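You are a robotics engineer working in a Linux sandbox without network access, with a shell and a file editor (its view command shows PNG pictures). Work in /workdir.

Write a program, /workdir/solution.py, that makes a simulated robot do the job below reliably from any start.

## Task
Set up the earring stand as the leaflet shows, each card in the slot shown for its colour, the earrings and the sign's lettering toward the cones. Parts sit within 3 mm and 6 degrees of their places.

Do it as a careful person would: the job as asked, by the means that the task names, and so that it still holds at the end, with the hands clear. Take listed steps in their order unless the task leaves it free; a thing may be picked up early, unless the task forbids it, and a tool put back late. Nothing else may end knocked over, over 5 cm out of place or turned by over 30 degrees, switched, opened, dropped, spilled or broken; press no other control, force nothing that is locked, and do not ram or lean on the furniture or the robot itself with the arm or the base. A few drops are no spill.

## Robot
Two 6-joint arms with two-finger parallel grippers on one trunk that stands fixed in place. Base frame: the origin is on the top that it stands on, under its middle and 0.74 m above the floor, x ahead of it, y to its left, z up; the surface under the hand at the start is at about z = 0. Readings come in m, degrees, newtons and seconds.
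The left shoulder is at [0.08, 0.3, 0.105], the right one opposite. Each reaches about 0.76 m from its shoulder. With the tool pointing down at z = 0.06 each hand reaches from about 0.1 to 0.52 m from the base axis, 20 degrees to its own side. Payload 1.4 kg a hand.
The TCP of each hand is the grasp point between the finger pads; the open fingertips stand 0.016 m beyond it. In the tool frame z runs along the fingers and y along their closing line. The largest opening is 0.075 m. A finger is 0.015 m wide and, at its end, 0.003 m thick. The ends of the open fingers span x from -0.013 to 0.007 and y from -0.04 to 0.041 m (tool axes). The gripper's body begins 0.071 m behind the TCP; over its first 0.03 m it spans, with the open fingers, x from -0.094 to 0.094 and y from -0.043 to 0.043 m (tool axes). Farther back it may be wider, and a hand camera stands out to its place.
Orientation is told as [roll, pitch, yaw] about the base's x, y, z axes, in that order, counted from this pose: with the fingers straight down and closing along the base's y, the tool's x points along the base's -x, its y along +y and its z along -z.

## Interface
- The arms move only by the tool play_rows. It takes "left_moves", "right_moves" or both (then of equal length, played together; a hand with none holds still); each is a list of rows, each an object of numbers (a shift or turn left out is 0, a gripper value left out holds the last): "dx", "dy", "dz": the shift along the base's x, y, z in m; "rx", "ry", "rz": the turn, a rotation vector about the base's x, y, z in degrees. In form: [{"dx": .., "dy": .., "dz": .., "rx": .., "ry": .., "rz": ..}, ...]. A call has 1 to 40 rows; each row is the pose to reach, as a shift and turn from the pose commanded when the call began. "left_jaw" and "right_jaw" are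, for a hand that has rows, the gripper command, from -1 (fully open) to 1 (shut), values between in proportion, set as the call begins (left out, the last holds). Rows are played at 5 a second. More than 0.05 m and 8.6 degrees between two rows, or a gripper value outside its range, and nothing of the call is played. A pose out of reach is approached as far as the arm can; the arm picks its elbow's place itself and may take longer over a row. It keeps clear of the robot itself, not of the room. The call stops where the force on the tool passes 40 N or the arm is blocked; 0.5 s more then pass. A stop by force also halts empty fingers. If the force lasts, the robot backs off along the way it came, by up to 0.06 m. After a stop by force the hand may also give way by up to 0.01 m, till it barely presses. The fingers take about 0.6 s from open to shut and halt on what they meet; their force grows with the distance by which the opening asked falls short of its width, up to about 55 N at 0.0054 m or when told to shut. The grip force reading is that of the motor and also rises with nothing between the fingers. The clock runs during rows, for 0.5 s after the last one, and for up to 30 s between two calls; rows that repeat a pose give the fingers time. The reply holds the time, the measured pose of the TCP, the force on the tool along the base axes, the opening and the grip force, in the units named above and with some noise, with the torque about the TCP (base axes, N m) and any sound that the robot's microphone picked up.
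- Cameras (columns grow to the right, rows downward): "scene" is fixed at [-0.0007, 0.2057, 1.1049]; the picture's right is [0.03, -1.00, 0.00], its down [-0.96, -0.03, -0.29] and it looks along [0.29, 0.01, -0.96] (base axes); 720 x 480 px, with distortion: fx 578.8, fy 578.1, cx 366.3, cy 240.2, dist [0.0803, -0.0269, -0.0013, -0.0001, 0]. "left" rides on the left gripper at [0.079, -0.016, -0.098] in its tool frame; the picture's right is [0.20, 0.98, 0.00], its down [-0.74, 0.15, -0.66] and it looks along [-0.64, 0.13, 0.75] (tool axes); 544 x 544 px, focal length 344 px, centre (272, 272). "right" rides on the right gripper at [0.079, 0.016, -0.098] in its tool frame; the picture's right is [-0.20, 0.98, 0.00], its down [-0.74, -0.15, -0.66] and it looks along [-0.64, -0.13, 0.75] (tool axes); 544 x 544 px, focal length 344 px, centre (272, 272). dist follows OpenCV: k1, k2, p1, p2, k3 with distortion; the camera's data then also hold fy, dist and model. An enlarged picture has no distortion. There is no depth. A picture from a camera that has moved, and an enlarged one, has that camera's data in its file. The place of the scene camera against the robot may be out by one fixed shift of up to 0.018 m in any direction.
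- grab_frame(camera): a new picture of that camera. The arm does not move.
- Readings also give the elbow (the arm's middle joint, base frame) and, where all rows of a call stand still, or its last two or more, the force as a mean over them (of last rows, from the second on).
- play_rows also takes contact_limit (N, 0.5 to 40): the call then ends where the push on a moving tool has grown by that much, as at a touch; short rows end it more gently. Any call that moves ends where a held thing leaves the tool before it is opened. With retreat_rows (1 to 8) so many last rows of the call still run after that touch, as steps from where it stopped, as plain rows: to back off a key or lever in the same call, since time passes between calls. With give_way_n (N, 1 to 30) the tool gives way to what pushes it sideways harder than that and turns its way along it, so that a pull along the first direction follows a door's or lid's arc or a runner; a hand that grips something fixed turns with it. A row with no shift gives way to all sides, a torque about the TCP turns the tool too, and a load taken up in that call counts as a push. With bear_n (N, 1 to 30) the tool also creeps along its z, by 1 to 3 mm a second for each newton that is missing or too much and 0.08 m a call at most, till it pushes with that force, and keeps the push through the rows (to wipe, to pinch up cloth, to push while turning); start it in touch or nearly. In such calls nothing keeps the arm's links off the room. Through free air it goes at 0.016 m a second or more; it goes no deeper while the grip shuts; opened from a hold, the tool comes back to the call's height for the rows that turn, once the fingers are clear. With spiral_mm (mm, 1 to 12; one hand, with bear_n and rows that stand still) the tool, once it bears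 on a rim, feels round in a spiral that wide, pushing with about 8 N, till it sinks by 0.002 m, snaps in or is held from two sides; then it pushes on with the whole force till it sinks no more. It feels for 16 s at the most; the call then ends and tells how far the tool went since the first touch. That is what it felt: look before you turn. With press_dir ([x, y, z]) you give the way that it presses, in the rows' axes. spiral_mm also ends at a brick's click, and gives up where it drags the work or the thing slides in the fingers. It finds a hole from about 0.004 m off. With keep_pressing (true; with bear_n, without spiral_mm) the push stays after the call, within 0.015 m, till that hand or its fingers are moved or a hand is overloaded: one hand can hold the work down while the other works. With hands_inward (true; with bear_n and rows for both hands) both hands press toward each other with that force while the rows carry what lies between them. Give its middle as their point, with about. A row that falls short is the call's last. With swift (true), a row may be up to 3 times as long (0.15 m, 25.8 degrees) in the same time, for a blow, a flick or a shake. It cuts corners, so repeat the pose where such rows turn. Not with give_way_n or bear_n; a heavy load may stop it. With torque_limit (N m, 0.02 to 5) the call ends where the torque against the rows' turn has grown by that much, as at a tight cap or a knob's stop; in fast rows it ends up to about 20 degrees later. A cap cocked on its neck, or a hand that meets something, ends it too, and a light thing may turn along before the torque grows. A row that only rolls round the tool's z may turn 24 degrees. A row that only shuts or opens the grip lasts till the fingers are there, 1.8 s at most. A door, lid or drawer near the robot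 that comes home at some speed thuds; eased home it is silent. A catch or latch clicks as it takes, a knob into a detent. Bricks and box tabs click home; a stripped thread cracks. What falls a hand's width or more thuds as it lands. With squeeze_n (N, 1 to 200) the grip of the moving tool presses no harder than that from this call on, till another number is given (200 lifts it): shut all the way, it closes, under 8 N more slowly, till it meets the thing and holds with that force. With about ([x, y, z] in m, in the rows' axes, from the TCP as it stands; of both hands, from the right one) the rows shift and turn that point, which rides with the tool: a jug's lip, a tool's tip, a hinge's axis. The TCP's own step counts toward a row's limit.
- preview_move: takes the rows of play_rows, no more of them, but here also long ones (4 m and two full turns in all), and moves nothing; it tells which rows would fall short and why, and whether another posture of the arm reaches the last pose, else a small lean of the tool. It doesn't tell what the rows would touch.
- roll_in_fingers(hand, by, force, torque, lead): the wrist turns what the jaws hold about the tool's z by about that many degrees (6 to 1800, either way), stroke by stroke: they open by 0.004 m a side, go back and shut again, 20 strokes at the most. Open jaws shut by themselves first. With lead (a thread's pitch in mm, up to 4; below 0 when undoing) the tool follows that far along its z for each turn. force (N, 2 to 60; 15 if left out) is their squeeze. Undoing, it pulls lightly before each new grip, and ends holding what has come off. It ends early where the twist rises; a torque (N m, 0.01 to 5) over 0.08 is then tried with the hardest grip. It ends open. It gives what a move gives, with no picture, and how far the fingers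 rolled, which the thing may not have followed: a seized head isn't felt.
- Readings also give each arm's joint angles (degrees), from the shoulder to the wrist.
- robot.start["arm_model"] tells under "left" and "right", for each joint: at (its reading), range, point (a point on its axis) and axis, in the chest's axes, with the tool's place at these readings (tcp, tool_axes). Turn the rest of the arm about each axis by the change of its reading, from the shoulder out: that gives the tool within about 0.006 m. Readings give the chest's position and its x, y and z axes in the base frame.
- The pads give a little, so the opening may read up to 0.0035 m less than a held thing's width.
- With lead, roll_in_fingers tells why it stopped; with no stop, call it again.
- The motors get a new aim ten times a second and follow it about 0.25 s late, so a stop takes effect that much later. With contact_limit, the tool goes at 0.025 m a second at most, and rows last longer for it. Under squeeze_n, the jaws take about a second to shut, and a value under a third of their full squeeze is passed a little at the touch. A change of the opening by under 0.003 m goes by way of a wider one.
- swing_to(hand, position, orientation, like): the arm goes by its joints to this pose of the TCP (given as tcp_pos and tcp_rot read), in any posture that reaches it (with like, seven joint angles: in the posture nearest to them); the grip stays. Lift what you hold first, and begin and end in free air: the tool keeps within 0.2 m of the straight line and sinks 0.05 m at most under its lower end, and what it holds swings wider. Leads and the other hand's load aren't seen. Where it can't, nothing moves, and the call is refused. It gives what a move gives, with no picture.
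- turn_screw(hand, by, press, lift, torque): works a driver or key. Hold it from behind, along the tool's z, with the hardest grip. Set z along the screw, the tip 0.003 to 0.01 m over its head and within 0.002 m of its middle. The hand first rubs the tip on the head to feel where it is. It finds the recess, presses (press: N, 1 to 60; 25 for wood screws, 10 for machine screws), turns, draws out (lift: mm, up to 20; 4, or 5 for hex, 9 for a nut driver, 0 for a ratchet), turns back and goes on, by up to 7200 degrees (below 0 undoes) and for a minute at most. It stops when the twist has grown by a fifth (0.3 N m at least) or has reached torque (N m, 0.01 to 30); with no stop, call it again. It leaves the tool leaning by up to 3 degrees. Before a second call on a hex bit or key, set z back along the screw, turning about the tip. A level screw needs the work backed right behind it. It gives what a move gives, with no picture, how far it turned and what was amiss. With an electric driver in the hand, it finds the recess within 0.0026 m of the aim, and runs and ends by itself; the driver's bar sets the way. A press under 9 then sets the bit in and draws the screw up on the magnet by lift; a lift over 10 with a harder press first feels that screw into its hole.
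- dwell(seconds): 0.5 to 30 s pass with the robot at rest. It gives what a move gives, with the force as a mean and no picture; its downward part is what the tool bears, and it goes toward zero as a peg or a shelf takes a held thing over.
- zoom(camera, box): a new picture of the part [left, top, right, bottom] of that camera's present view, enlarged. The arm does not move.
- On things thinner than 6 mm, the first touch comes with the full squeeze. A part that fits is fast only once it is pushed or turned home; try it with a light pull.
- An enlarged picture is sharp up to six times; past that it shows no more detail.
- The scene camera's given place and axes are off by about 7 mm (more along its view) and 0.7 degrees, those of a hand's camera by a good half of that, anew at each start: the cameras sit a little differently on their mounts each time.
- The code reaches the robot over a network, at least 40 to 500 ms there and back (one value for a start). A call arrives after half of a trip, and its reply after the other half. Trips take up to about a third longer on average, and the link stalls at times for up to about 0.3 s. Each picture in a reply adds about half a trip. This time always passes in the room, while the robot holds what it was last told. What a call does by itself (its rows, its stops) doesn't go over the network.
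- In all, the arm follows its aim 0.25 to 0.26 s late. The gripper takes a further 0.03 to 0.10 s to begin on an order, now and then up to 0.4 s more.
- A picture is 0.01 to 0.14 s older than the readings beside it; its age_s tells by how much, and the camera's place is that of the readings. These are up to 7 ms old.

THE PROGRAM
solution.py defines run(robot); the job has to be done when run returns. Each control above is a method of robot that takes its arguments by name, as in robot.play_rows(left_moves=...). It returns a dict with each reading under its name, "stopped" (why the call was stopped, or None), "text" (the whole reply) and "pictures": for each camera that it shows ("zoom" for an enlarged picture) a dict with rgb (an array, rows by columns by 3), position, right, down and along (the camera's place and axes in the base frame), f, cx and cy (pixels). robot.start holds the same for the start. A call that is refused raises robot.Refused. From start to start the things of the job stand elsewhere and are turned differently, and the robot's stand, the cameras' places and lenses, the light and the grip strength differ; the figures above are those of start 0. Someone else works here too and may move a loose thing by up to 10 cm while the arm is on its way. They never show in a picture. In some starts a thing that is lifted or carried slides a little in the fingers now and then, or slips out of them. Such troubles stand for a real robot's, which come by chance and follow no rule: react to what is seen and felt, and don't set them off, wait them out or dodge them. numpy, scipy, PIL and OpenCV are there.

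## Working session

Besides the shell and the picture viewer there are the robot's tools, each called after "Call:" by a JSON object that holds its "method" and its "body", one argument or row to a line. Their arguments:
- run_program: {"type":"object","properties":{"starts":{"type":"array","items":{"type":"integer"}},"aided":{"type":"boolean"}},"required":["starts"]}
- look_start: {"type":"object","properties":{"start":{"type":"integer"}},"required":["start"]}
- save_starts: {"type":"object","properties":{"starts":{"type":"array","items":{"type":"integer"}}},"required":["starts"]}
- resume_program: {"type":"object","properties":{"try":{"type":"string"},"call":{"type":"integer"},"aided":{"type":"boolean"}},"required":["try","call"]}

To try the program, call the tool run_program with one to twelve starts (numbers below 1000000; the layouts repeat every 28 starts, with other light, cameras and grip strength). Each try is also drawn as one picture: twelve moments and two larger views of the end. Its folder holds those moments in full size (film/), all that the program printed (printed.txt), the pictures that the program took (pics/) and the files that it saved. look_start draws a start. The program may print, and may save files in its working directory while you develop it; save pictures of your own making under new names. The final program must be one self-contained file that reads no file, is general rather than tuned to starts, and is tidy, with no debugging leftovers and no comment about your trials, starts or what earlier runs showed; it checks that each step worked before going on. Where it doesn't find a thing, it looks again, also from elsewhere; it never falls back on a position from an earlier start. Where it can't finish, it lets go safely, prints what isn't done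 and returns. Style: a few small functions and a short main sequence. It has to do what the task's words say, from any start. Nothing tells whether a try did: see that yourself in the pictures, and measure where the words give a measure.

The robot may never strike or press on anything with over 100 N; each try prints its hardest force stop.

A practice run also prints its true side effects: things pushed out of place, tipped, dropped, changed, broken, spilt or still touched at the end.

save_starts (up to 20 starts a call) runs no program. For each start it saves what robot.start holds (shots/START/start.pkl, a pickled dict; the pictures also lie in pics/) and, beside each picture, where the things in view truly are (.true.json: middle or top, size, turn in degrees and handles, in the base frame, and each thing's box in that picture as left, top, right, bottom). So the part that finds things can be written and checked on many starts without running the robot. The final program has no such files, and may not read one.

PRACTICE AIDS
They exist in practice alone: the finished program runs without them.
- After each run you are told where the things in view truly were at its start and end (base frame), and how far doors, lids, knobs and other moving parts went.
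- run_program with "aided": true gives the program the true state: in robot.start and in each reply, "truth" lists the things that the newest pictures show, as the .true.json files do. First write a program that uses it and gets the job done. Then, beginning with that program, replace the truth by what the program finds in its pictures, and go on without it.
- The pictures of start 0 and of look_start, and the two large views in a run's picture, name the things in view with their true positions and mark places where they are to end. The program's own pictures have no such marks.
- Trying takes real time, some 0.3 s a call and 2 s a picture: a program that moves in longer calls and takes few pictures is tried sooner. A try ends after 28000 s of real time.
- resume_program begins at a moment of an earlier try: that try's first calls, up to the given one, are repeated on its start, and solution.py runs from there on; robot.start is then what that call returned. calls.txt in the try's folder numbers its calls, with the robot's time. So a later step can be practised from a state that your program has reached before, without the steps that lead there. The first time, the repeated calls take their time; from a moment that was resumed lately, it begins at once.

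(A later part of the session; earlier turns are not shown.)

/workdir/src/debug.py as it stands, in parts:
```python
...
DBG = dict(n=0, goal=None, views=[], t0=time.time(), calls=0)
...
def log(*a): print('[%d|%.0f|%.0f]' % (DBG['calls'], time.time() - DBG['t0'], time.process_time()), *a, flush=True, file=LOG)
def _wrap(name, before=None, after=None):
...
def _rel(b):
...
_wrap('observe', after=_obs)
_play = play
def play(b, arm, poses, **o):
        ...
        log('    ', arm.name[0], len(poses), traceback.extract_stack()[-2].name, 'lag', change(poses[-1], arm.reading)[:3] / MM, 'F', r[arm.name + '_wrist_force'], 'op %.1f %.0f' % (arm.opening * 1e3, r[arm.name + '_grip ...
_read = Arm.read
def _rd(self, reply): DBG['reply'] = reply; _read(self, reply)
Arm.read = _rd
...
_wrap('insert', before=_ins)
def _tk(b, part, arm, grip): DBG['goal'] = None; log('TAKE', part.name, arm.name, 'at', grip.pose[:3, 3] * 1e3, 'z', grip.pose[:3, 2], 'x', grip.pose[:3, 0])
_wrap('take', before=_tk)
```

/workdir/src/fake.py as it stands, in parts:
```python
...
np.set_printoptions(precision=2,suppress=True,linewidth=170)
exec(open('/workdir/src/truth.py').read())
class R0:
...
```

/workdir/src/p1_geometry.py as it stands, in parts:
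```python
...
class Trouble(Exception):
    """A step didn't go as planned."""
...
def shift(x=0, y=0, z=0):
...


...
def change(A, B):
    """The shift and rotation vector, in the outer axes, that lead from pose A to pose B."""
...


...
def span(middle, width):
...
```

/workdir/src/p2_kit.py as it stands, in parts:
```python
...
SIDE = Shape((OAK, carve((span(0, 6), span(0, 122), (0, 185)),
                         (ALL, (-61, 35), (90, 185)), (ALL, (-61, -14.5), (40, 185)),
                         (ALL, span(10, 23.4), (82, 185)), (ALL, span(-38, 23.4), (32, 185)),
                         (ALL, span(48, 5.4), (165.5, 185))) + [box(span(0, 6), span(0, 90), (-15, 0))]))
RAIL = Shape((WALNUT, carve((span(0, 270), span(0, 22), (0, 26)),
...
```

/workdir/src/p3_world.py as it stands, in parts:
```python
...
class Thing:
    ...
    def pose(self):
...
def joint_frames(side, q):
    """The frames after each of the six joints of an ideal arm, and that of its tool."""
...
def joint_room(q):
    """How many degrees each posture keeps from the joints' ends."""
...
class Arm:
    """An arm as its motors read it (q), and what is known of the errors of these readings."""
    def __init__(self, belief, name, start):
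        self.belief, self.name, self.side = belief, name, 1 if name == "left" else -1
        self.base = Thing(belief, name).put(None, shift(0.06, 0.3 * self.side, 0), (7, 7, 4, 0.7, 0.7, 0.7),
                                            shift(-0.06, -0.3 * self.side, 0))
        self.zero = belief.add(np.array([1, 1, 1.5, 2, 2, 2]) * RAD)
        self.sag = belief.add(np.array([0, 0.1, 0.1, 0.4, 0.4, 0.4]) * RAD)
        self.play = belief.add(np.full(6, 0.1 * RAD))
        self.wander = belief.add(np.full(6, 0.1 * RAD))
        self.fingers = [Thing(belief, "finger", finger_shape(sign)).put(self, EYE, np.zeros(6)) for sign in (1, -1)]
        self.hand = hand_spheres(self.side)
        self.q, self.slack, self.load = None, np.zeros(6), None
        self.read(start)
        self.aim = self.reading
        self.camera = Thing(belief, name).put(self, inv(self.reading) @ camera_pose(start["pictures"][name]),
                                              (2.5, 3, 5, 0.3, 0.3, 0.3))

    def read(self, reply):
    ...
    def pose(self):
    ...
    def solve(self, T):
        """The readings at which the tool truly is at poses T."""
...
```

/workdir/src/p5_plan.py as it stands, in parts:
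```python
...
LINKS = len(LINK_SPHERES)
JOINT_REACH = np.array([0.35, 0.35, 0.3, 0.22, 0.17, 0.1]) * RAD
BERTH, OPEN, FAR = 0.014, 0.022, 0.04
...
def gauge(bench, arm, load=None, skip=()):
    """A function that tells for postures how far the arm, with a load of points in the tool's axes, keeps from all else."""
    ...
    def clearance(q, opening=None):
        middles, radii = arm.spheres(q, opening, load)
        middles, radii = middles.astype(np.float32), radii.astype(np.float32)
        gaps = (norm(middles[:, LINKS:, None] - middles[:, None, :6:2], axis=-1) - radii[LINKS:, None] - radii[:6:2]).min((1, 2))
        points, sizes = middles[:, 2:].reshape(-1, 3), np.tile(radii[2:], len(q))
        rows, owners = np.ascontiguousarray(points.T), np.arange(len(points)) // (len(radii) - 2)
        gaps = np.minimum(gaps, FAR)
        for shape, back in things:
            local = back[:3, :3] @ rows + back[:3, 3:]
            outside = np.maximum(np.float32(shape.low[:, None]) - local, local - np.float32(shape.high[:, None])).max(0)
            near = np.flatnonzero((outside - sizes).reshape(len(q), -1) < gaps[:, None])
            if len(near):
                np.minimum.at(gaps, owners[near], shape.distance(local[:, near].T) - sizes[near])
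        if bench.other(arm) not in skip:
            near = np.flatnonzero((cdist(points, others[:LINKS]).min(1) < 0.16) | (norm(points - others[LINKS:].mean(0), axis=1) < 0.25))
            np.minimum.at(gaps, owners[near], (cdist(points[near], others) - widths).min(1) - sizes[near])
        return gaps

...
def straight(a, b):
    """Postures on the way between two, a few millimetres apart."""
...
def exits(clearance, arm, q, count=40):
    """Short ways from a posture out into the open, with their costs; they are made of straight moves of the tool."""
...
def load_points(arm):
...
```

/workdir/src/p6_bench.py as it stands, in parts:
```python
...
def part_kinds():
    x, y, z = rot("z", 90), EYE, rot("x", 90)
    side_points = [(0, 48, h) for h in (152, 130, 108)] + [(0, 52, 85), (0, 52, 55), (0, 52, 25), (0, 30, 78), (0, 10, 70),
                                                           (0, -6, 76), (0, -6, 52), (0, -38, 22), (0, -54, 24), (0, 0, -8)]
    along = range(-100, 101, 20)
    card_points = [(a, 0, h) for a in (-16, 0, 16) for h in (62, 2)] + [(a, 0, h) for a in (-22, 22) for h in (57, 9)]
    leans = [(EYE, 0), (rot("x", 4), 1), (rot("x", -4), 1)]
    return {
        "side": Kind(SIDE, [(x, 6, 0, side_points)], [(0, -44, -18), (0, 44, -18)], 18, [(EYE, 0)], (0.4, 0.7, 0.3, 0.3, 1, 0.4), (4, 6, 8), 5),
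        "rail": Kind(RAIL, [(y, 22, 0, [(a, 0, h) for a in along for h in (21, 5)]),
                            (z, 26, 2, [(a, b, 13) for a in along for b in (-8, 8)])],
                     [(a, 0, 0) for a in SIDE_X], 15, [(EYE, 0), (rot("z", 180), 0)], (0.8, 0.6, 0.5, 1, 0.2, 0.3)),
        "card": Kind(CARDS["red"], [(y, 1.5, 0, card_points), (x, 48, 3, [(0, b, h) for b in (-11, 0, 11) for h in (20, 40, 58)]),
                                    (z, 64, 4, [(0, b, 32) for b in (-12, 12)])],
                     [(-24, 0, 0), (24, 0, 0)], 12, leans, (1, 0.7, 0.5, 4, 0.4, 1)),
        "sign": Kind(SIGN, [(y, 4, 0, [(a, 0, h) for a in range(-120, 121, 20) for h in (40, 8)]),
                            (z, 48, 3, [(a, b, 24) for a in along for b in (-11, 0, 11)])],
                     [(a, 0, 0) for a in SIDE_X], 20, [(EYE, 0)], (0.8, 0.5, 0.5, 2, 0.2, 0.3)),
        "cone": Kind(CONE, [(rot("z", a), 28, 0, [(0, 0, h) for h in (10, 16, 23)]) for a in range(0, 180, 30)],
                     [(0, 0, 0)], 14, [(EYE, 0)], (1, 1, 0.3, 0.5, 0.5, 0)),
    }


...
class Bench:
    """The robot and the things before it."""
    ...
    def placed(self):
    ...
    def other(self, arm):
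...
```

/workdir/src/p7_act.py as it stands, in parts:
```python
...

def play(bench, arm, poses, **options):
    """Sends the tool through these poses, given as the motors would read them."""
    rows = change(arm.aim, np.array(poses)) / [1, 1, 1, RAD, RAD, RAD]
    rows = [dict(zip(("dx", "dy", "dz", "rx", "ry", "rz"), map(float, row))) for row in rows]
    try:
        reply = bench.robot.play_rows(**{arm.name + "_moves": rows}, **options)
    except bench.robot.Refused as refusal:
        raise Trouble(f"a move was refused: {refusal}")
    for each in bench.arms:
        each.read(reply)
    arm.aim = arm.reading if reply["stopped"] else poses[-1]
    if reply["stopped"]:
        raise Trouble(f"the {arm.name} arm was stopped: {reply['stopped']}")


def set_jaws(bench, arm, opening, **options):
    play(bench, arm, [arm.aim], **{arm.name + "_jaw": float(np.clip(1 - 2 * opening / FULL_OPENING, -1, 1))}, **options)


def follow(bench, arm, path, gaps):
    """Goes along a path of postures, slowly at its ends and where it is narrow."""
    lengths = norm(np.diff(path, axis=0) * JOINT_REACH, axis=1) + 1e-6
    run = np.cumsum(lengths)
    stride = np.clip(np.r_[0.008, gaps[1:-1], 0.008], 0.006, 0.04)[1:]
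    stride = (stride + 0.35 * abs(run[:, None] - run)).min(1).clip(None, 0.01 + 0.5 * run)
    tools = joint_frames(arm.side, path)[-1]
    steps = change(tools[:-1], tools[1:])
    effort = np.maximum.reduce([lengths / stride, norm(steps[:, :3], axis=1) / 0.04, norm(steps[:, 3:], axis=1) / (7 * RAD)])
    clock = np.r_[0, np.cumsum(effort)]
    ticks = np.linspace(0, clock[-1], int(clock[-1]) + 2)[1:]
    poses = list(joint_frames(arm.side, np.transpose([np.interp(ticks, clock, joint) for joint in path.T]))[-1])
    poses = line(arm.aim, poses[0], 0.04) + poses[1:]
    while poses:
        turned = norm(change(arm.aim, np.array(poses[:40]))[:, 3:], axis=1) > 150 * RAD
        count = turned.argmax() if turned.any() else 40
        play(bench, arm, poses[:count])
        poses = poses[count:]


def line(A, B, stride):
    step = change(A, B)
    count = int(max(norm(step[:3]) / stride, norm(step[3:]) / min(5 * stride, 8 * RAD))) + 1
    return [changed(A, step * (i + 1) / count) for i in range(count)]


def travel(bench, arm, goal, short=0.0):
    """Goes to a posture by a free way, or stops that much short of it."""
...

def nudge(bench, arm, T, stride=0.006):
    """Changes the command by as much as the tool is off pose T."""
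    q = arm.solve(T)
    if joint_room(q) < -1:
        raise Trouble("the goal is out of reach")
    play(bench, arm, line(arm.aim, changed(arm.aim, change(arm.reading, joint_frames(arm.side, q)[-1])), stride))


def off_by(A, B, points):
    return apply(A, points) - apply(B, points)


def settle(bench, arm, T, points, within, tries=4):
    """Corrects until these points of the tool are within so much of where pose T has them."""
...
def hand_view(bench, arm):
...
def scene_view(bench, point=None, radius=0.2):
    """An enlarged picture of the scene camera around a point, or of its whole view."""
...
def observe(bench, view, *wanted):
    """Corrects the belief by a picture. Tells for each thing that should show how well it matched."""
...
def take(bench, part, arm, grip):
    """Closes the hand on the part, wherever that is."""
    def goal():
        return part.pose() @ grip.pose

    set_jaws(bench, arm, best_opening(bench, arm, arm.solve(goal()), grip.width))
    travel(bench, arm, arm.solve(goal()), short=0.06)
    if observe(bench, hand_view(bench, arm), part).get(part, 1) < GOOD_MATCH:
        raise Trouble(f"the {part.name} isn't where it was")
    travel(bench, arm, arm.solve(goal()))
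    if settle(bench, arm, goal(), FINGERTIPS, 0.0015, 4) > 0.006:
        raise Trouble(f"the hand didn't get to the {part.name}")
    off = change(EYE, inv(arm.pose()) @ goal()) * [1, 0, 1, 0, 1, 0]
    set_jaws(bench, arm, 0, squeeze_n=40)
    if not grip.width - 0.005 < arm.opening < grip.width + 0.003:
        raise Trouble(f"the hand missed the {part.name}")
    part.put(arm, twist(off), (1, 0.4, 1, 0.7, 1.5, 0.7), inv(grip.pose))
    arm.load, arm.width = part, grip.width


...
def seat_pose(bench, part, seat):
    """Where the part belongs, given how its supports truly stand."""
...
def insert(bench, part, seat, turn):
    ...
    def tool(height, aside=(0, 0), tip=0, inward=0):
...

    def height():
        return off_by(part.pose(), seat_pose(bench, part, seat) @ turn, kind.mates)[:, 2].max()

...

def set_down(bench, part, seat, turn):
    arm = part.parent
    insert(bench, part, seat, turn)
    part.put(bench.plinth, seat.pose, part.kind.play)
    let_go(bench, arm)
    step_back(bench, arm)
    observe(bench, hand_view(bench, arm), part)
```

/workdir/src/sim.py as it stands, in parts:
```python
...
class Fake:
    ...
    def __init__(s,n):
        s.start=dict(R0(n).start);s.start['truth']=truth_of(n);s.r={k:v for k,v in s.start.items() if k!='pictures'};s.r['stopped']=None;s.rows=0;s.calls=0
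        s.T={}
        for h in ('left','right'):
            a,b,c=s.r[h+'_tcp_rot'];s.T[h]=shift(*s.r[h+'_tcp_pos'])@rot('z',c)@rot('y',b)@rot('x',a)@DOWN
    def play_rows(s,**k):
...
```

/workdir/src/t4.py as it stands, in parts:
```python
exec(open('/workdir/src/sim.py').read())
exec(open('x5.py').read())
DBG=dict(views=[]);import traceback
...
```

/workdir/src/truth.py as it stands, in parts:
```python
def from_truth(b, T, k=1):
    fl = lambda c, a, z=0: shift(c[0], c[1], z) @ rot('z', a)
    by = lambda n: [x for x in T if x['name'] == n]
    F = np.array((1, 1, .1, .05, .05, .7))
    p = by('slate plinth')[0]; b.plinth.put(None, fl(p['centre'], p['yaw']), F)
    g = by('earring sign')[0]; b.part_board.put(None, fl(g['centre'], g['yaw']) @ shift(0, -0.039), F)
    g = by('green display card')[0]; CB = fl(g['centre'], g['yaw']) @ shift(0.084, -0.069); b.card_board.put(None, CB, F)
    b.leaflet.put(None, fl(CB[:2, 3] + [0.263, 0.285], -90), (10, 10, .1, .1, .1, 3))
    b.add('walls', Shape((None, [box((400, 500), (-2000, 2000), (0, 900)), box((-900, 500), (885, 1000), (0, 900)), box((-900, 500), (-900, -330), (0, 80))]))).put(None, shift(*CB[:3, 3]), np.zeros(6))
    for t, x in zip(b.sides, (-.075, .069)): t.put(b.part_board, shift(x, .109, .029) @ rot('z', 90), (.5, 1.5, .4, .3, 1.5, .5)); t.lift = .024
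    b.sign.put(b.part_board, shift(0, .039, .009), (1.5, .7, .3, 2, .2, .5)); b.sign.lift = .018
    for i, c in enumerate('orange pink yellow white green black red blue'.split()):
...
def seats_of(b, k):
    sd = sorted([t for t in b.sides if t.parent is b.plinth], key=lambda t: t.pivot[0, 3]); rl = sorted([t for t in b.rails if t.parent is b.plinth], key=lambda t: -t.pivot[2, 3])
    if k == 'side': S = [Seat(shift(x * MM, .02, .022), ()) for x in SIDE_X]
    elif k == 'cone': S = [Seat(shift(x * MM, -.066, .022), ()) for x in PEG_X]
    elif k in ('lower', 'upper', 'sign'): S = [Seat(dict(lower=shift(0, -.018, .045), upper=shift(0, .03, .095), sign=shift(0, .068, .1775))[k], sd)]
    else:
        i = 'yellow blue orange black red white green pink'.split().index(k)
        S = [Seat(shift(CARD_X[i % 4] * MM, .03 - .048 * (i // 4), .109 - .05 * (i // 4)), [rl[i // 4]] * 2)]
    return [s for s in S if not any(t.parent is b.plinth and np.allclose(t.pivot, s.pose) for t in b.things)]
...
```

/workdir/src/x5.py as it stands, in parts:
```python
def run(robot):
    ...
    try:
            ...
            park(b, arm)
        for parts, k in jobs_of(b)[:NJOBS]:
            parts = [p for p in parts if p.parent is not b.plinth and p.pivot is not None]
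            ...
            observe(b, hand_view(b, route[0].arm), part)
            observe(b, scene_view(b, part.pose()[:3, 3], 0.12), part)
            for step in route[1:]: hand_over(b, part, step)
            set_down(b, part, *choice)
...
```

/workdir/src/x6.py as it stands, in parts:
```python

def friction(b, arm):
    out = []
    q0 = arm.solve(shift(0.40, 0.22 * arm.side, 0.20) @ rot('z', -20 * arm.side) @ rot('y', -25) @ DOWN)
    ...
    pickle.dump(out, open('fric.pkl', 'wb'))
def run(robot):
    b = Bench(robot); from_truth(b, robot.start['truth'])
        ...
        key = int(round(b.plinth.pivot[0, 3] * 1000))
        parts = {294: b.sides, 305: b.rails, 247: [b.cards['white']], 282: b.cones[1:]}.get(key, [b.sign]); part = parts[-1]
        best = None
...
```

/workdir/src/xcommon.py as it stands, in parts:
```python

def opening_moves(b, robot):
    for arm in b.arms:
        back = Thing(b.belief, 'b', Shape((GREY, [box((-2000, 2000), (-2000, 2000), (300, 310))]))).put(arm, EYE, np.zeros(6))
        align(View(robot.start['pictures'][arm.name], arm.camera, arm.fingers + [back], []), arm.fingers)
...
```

```bash
cd /workdir/src; python - <<'EOF'
s=open('p2_kit.py').read()
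s=s.replace("[box(span(0, 6), span(0, 90), (-15, 0))]","[box(span(0, 6), span(-2.5, 90), (-15, 0))]").replace("(-61, 35), (90, 185)","(-61, 35.3), (90, 185)")
open('p2_kit.py','w').write(s)
s=open('p6_bench.py').read()
s=s.replace("[(0, -44, -18), (0, 44, -18)], 18,","[(0, -47.5, -15), (0, 42.5, -15)], 15,")
s=s.replace("(4, 6, 8), 5)","(4, 6, 8), 5)").replace("(0, -6, 76), (0, -6, 52), (0, -38, 22), (0, -54, 24), (0, 0, -8)]","(0, -6, 78), (0, -6, 52), (0, -38, 24), (0, -54, 26), (0, 0, -6)]")
open('p6_bench.py','w').write(s)
s=open('truth.py').read()
s=s.replace("shift(x, .109, .029)","shift(x, .109, .027)").replace("(.5, 1.5, .4, .3, 1.5, .5)); t.lift = .024","(.5, 2.5, .4, .3, 1.5, .5)); t.lift = .021")
s=s.replace("shift(x * MM, .02, .022)","shift(x * MM, .0225, .022)").replace("lower=shift(0, -.018, .045), upper=shift(0, .03, .095), sign=shift(0, .068, .1775)","lower=shift(0, -.0155, .047), upper=shift(0, .0325, .097), sign=shift(0, .0705, .1795)")
s=s.replace(".03 - .048 * (i // 4), .109 - .05",".0325 - .048 * (i // 4), .111 - .05")
open('truth.py','w').write(s)

s=open('p3_world.py').read()
s=s.replace("        self.q, self.slack, self.load = None, np.zeros(6), None\n","        self.q, self.slack, self.load = None, np.zeros(6), None\n        self.friction, self.bias, self.barred = np.array([0.2, 0.25, 0.25, 0.2, 0.2, 0.1]), np.zeros(6), []\n")
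open('p3_world.py','w').write(s)

s=open('p5_plan.py').read()
s=s.replace("middles[:, None, :6:2], axis=-1) - radii[LINKS:, None] - radii[:6:2]).min((1, 2))","middles[:, None, :6], axis=-1) - radii[LINKS:, None] - radii[:6]).min((1, 2))")
s=s.replace("        gaps = np.minimum(gaps, FAR)\n","        gaps = np.minimum.reduce([gaps.clip(None, FAR + 0.016) - 0.016] + [norm((q - posture) * JOINT_REACH, axis=1) / 2 - 0.005 for posture in arm.barred])\n")
open('p5_plan.py','w').write(s)

s=open('p7_act.py').read()
a=s.index("def play(");b=s.index("def set_jaws(")
s=s[:a]+'''def play(bench, arm, poses, **options):
    """Sends the tool through these poses, given as the motors would read them."""
    while poses:
        rows = change(arm.aim, np.array(poses[:40])) / [1, 1, 1, RAD, RAD, RAD]
        rows = rows[np.logical_and.accumulate(norm(rows[:, 3:], axis=1) < 150)]
        moves = [dict(zip(("dx", "dy", "dz", "rx", "ry", "rz"), map(float, row))) for row in rows]
        try:
            reply = bench.robot.play_rows(**{arm.name + "_moves": moves}, **options)
        except bench.robot.Refused as refusal:
            raise Trouble(f"a move was refused: {refusal}")
        for each in bench.arms:
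            each.read(reply)
        arm.aim, poses = poses[len(rows) - 1], poses[len(rows):]
        short = "out of reach" in reply["text"]
        if short or reply["stopped"]:
            arm.aim = arm.reading
            arm.barred += [arm.q] * short
            raise Trouble(f"the {arm.name} arm was stopped: {reply['stopped'] or 'out of reach'}")


def drive(bench, arm, postures, touching=False):
    """Goes through postures, leading each joint by as much as its friction has been found to hold it back."""
    lean, commands = np.zeros(6), []
    if joint_room(postures).min() < -1.5:
        raise Trouble("the goal is out of reach")
    for before, posture in zip([arm.q, *postures], postures):
        lean = np.clip(lean + (posture - before) / 0.12, -1, 1)
        commands.append(posture + arm.bias + arm.friction * lean)
    poses = list(joint_frames(arm.side, np.array(commands))[-1])
    play(bench, arm, line(arm.aim, poses[0], 0.04) + poses[1:])
    if not touching and arm.q[2] < 140:
        short = np.clip(postures[-1] - arm.q, -0.7, 0.7)
        arm.bias += 0.3 * short
        arm.friction = np.clip(arm.friction + 0.1 * short * lean, 0.05, 0.8)


'''+s[b:]
a=s.index("    poses = list(joint_frames(arm.side, np.transpose([np.interp");b=s.index("def line(")
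s=s[:a]+"    drive(bench, arm, np.transpose([np.interp(ticks, clock, joint) for joint in path.T]))\n\n\n"+s[b:]
a=s.index("def nudge(");b=s.index("def off_by(")
s=s[:a]+'''def glide(bench, arm, T, touching=False):
    """Moves the tool slowly and straight to pose T."""
    drive(bench, arm, arm.solve(np.array(line(arm.pose(), T, 0.006))), touching)


'''+s[b:]
s=s.replace("nudge(","glide(").replace("FINGERTIPS, 0.0015, 4) > 0.006","FINGERTIPS, 0.0012, 3) > 0.005")
a=s.index("    def height():");b=s.index("def set_down(")
s=s[:a]+'''    def heights():
        return off_by(part.pose(), seat_pose(bench, part, seat) @ turn, kind.mates)[:, 2]

    def rub(rim, radius, tip):
        t = np.linspace(0, 1, 24 if radius > 2 else 10 if radius > 1 else 5)
        angles = np.arange(len(t)) + rng.random() * 7
        circle = np.c_[np.cos(angles), np.sin(angles) * (1 - 0.13 * tip)] * np.interp(t, [0, 0.15, 0.55, 0.8, 1], [0, 1, 1, 0.3, 0])[:, None]
        poses = [tool(max(rim - np.interp(u, [0, 0.15, 0.6, 1], [-1, 2, 6, 8]) * MM, -0.004), radius * MM * aside,
                      tip * np.interp(u, [0.7, 0.9], [1, 0]), tip / 100 * np.interp(u, [0.5, 0.7, 0.9, 1], [1, -1, -1, 0]))
                 for u, aside in zip(t, circle)]
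        drive(bench, arm, arm.solve(np.array(poses)), touching=True)
        return heights().mean() < rim - 0.0045

    corners = kind.mates[np.argsort(norm(mates, axis=1))]
    if joint_room(arm.solve(tool(kind.rise, tip=kind.tip))) < 3:
        corners = corners[::-1]
    travel(bench, arm, arm.solve(tool(kind.rise)), short=0.025)
    observe(bench, hand_view(bench, arm), part)
    travel(bench, arm, arm.solve(tool(kind.rise, tip=kind.tip, inward=kind.tip / 100)))
    rim = kind.depth
    for attempt in range(9):
        if attempt % 3 == 0:
            observe(bench, hand_view(bench, arm), part)
            observe(bench, scene_view(bench, part.pose()[:3, 3]), part)
        settle(bench, arm, tool(rim + 0.004, tip=kind.tip, inward=kind.tip / 100), mates, 0.001, 2)
        sinking = rub(rim, kind.rub[attempt % len(kind.rub)], kind.tip)
        while sinking and heights().max() > 0.001:
            sinking = rub(heights().mean(), 1, 0)
        if heights().max() < 0.0025:
            return
        rim = kind.depth if kind.tip else min(kind.depth, heights().max() + 0.002)
        glide(bench, arm, shift(z=rim + 0.004 - heights().mean()) @ arm.pose(), touching=True)
    raise Trouble(f"the {part.name} didn't go in")


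'''+s[b:]
open('p7_act.py','w').write(s)

s=open('debug.py').read()
a=s.index("_play = play");b=s.index("_read = Arm.read")
s=s[:a]+'''_drive = drive
def drive(b, arm, postures, touching=False):
    try: _drive(b, arm, postures, touching)
    finally:
        r = DBG['reply']; T = joint_frames(arm.side, postures[-1])[-1]
        log('    ', arm.name[0], len(postures), traceback.extract_stack()[-2].name, 'err', change(T, arm.reading)[:3] / MM, 'F', r[arm.name + '_wrist_force'], 'op %.1f' % (arm.opening * 1e3), _rel(b), r['stopped'] or '', *[l for l in r['text'].split('\\n') if not any(l.startswith(k) for k in ('time', 'left_', 'right_', 'chest', 'left joints', 'right joints'))])
def _sj(r, b, arm, o, **k): log('     jaws', arm.name[0], '%.1f -> %.1f' % (o * 1e3, arm.opening * 1e3), DBG['reply'][arm.name + '_gripper_force'])
_wrap('set_jaws', after=_sj)
'''+s[b:]
s=s.replace("def _rd(self, reply): DBG['reply'] = reply; _read(self, reply)","def _rd(self, reply): DBG['reply'] = reply; DBG['calls'] += self.side > 0 and self.q is not None; _read(self, reply)")
s=s.replace("DBG['goal'] = None; log('TAKE',","DBG['goal'] = None; log('fric', arm.friction * 10, 'bias', arm.bias * 10); log('TAKE',")
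open('debug.py','w').write(s)
s=open('sim.py').read()
s=s.replace("s.r['stopped']=None;","s.r['stopped']=None;s.r['text']='';")
open('sim.py','w').write(s)

s=open('x6.py').read()
a=s.index("def friction");b=s.index("def run(")
s=s[:a]+s[b:].replace("def run(","def inspect(").replace("        friction(b, arm)\n","").replace(".get(key, [b.sign])",".get(0, b.sides)")
open('x6.py','w').write(s)
s=open('x5.py').read()
a=s.index("        for arm in b.arms:\n            back");b=s.index("        for parts, k in jobs_of")
s=s[:a]+"        opening_moves(b, robot)\n"+s[b:]
s=s.replace("    try:\n","    if int(round(b.plinth.pivot[0, 3] * 1000)) not in (294, 305, 247, 282): return inspect(robot)\n    try:\n")
s=s.replace("            observe(b, scene_view(b, part.pose()[:3, 3], 0.12), part)\n","")
open('x5.py','w').write(s)
s=open('t4.py').read()
s=s.replace("exec(open('x5.py').read())","exec(open('xcommon.py').read());exec(open('x5.py').read())")
open('t4.py','w').write(s)
EOF
export OMP_NUM_THREADS=1; (timeout 500 python t4.py 21 2>&1 | cut -c1-220 > /tmp/a.txt &) ; timeout 500 python t4.py 2 2>&1 | cut -c1-220; cat /tmp/a.txt; python -c "
import json
for s in (1,3,4,5,6):
    t=json.load(open(f'/workdir/shots/{s}/pics/000_scene.true.json'))['things'];print(s,len(t),t[0]['centre'],t[0]['yaw'])"
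```

```text
8 310 21 ROUTE side ['left'] 3.1096102730845514
12 413 34 ROUTE side ['left', 'right', 'left'] 13.821252132193727
  slow 24 left None [12.53 11.53] [-58.48   8.   115.99  69.85   3.73 -12.69] [32.04 29.14 78.75 24.46 44.63 34.49] take
35 414 35 Traceback (most recent call last):
  File "<string>", line 12, in run
  File "/workdir/src/p7_act.py", line 209, in pick_up
    take(bench, part, step.arm, step.grip)
    ~~~~^^^^^^^^^^^^^^^^^^^^^^^^^^^^^^^^^^
  File "/workdir/src/t4.py", line 7, in take
    def take(b,p,a,g): R.width=g.width;_t(b,p,a,g)
                                       ~~^^^^^^^^^
  File "/workdir/src/p7_act.py", line 180, in take
    travel(bench, arm, arm.solve(goal()), short=0.06)
    ~~~~~~^^^^^^^^^^^^^^^^^^^^^^^^^^^^^^^^^^^^^^^^^^^
  File "/workdir/src/p7_act.py", line 68, in travel
    path, gaps = find_path(bench, arm, goal)
                 ~~~~~~~~~^^^^^^^^^^^^^^^^^^
  File "/workdir/src/t4.py", line 11, in find_path
    try: return _f(b,arm,goal)
                ~~^^^^^^^^^^^^
  File "/workdir/src/p5_plan.py", line 144, in find_path
    raise Trouble("no free way was found")
Trouble: no free way was found

Trouble('no free way was found')
1 16 [0.287, 0.054, 0.018] -90.0
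3 16 [0.338, 0.247, 0.018] 12.0
4 16 [0.332, 0.171, 0.018] -166.0
5 16 [0.266, 0.14, 0.018] 6.0
6 16 [0.239, 0.047, 0.018] -175.0
```

```bash
cd /workdir/src; cat /tmp/a.txt; cat > why.py <<'EOF'
exec(open('/workdir/src/fake.py').read())
b=Bench.__new__(Bench);b.belief,b.things,b.arms,arm,goal=pickle.load(open('/tmp/fail.pkl','rb'))
def why(q):
    allt=b.placed()+[b.other(arm)];own=gauge(b,arm,load_points(arm),allt)(q[None])[0]
    r={t.name:gauge(b,arm,load_points(arm),[u for u in allt if u is not t])(q[None])[0] for t in allt}
    return 'own %.0f '%(own*1e3)+' '.join('%s %.0f'%(n,g*1e3) for n,g in r.items() if g<min(own,.03))
print(arm.name,'other',b.other(arm).q,'op',arm.opening)
cl=gauge(b,arm,load_points(arm))
for q in (arm.q,goal):
    print(q,why(q));E=exits(cl,arm,q);print([(round(e[0],2),len(e[1]),round(e[2]*1e3)) for e in E[:8]]);print(E[0][1][-1],why(E[0][1][-1]))
for q in straight(arm.q,goal)[::8]: print(why(q))
EOF
export OMP_NUM_THREADS=1; python why.py
```

```text
9 285 20 ROUTE side ['right', 'left'] 7.063134361864225
  slow 33 left None [21.84  6.4 ] [ 60.12 -70.14 150.06  19.91  -0.2    0.08] [-44.96 -15.63 128.15   5.53 -31.49 -58.85] take
43 354 27 Traceback (most recent call last):
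  File "<string>", line 14, in run
  File "/workdir/src/p7_act.py", line 216, in hand_over
    take(bench, part, step.arm, step.grip)
    ~~~~^^^^^^^^^^^^^^^^^^^^^^^^^^^^^^^^^^
  File "/workdir/src/t4.py", line 7, in take
    def take(b,p,a,g): R.width=g.width;_t(b,p,a,g)
                                       ~~^^^^^^^^^
  File "/workdir/src/p7_act.py", line 180, in take
    travel(bench, arm, arm.solve(goal()), short=0.06)
    ~~~~~~^^^^^^^^^^^^^^^^^^^^^^^^^^^^^^^^^^^^^^^^^^^
  File "/workdir/src/p7_act.py", line 68, in travel
    path, gaps = find_path(bench, arm, goal)
                 ~~~~~~~~~^^^^^^^^^^^^^^^^^^
  File "/workdir/src/t4.py", line 11, in find_path
    try: return _f(b,arm,goal)
                ~~^^^^^^^^^^^^
  File "/workdir/src/p5_plan.py", line 144, in find_path
    raise Trouble("no free way was found")
Trouble: no free way was found

Trouble('no free way was found')
left other [ 56.59 -24.95 124.4   33.25 -15.95  40.29] op 0.032
[ 60.12 -70.14 150.06  19.91  -0.2    0.08] own 22 
[(0, 1, 22), (np.float64(0.01), 2, 22), (np.float64(0.01), 2, 23), (np.float64(0.01), 2, 23), (np.float64(0.01), 2, 23), (np.float64(0.01), 2, 22), (np.float64(0.01), 2, 22), (np.float64(0.02), 2, 23)]
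[ 60.12 -70.14 150.06  19.91  -0.2    0.08] own 22 
[-44.96 -15.63 128.15   5.53 -31.49 -58.85] own 40 side 6 right 13
[(np.float64(0.04), 3, 13), (np.float64(0.04), 3, 13), (np.float64(0.05), 3, 13), (np.float64(0.04), 3, 12), (np.float64(0.06), 4, 13), (np.float64(0.06), 4, 13), (np.float64(0.06), 4, 13), (np.float64(0.06), 4, 13)]
[-44.22 -16.81 128.32   6.79 -32.13 -59.28] own 40 side 13 right 18
own 22 
own 29 
own 38 
own 40 
own 40 
own 40 
own 40 
own 40 
own 40 
own 40 
own 40 
own 40 
own 40 side 7
own 40 side 3 right 25
```

```bash
cd /workdir; ls src; wc -l src/*.py
```

```text
build.sh
debug.py
dims.py
fake.py
fr.py
overlay.py
p1_geometry.py
p2_kit.py
p3_world.py
p4_vision.py
p5_plan.py
p6_bench.py
p7_act.py
seat.py
sim.py
t1.py
t2.py
t3.py
t4.py
truth.py
views.pkl
vw.py
why.py
x5.py
x6.py
xcommon.py
   42 src/debug.py
   52 src/dims.py
   17 src/fake.py
    2 src/fr.py
    9 src/overlay.py
  156 src/p1_geometry.py
   37 src/p2_kit.py
  208 src/p3_world.py
  201 src/p4_vision.py
  276 src/p5_plan.py
   74 src/p6_bench.py
  290 src/p7_act.py
   15 src/seat.py
   20 src/sim.py
   34 src/t1.py
   36 src/t2.py
   16 src/t3.py
   19 src/t4.py
   30 src/truth.py
   12 src/vw.py
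   11 src/why.py
   19 src/x5.py
   28 src/x6.py
   16 src/xcommon.py
 1620 total
```

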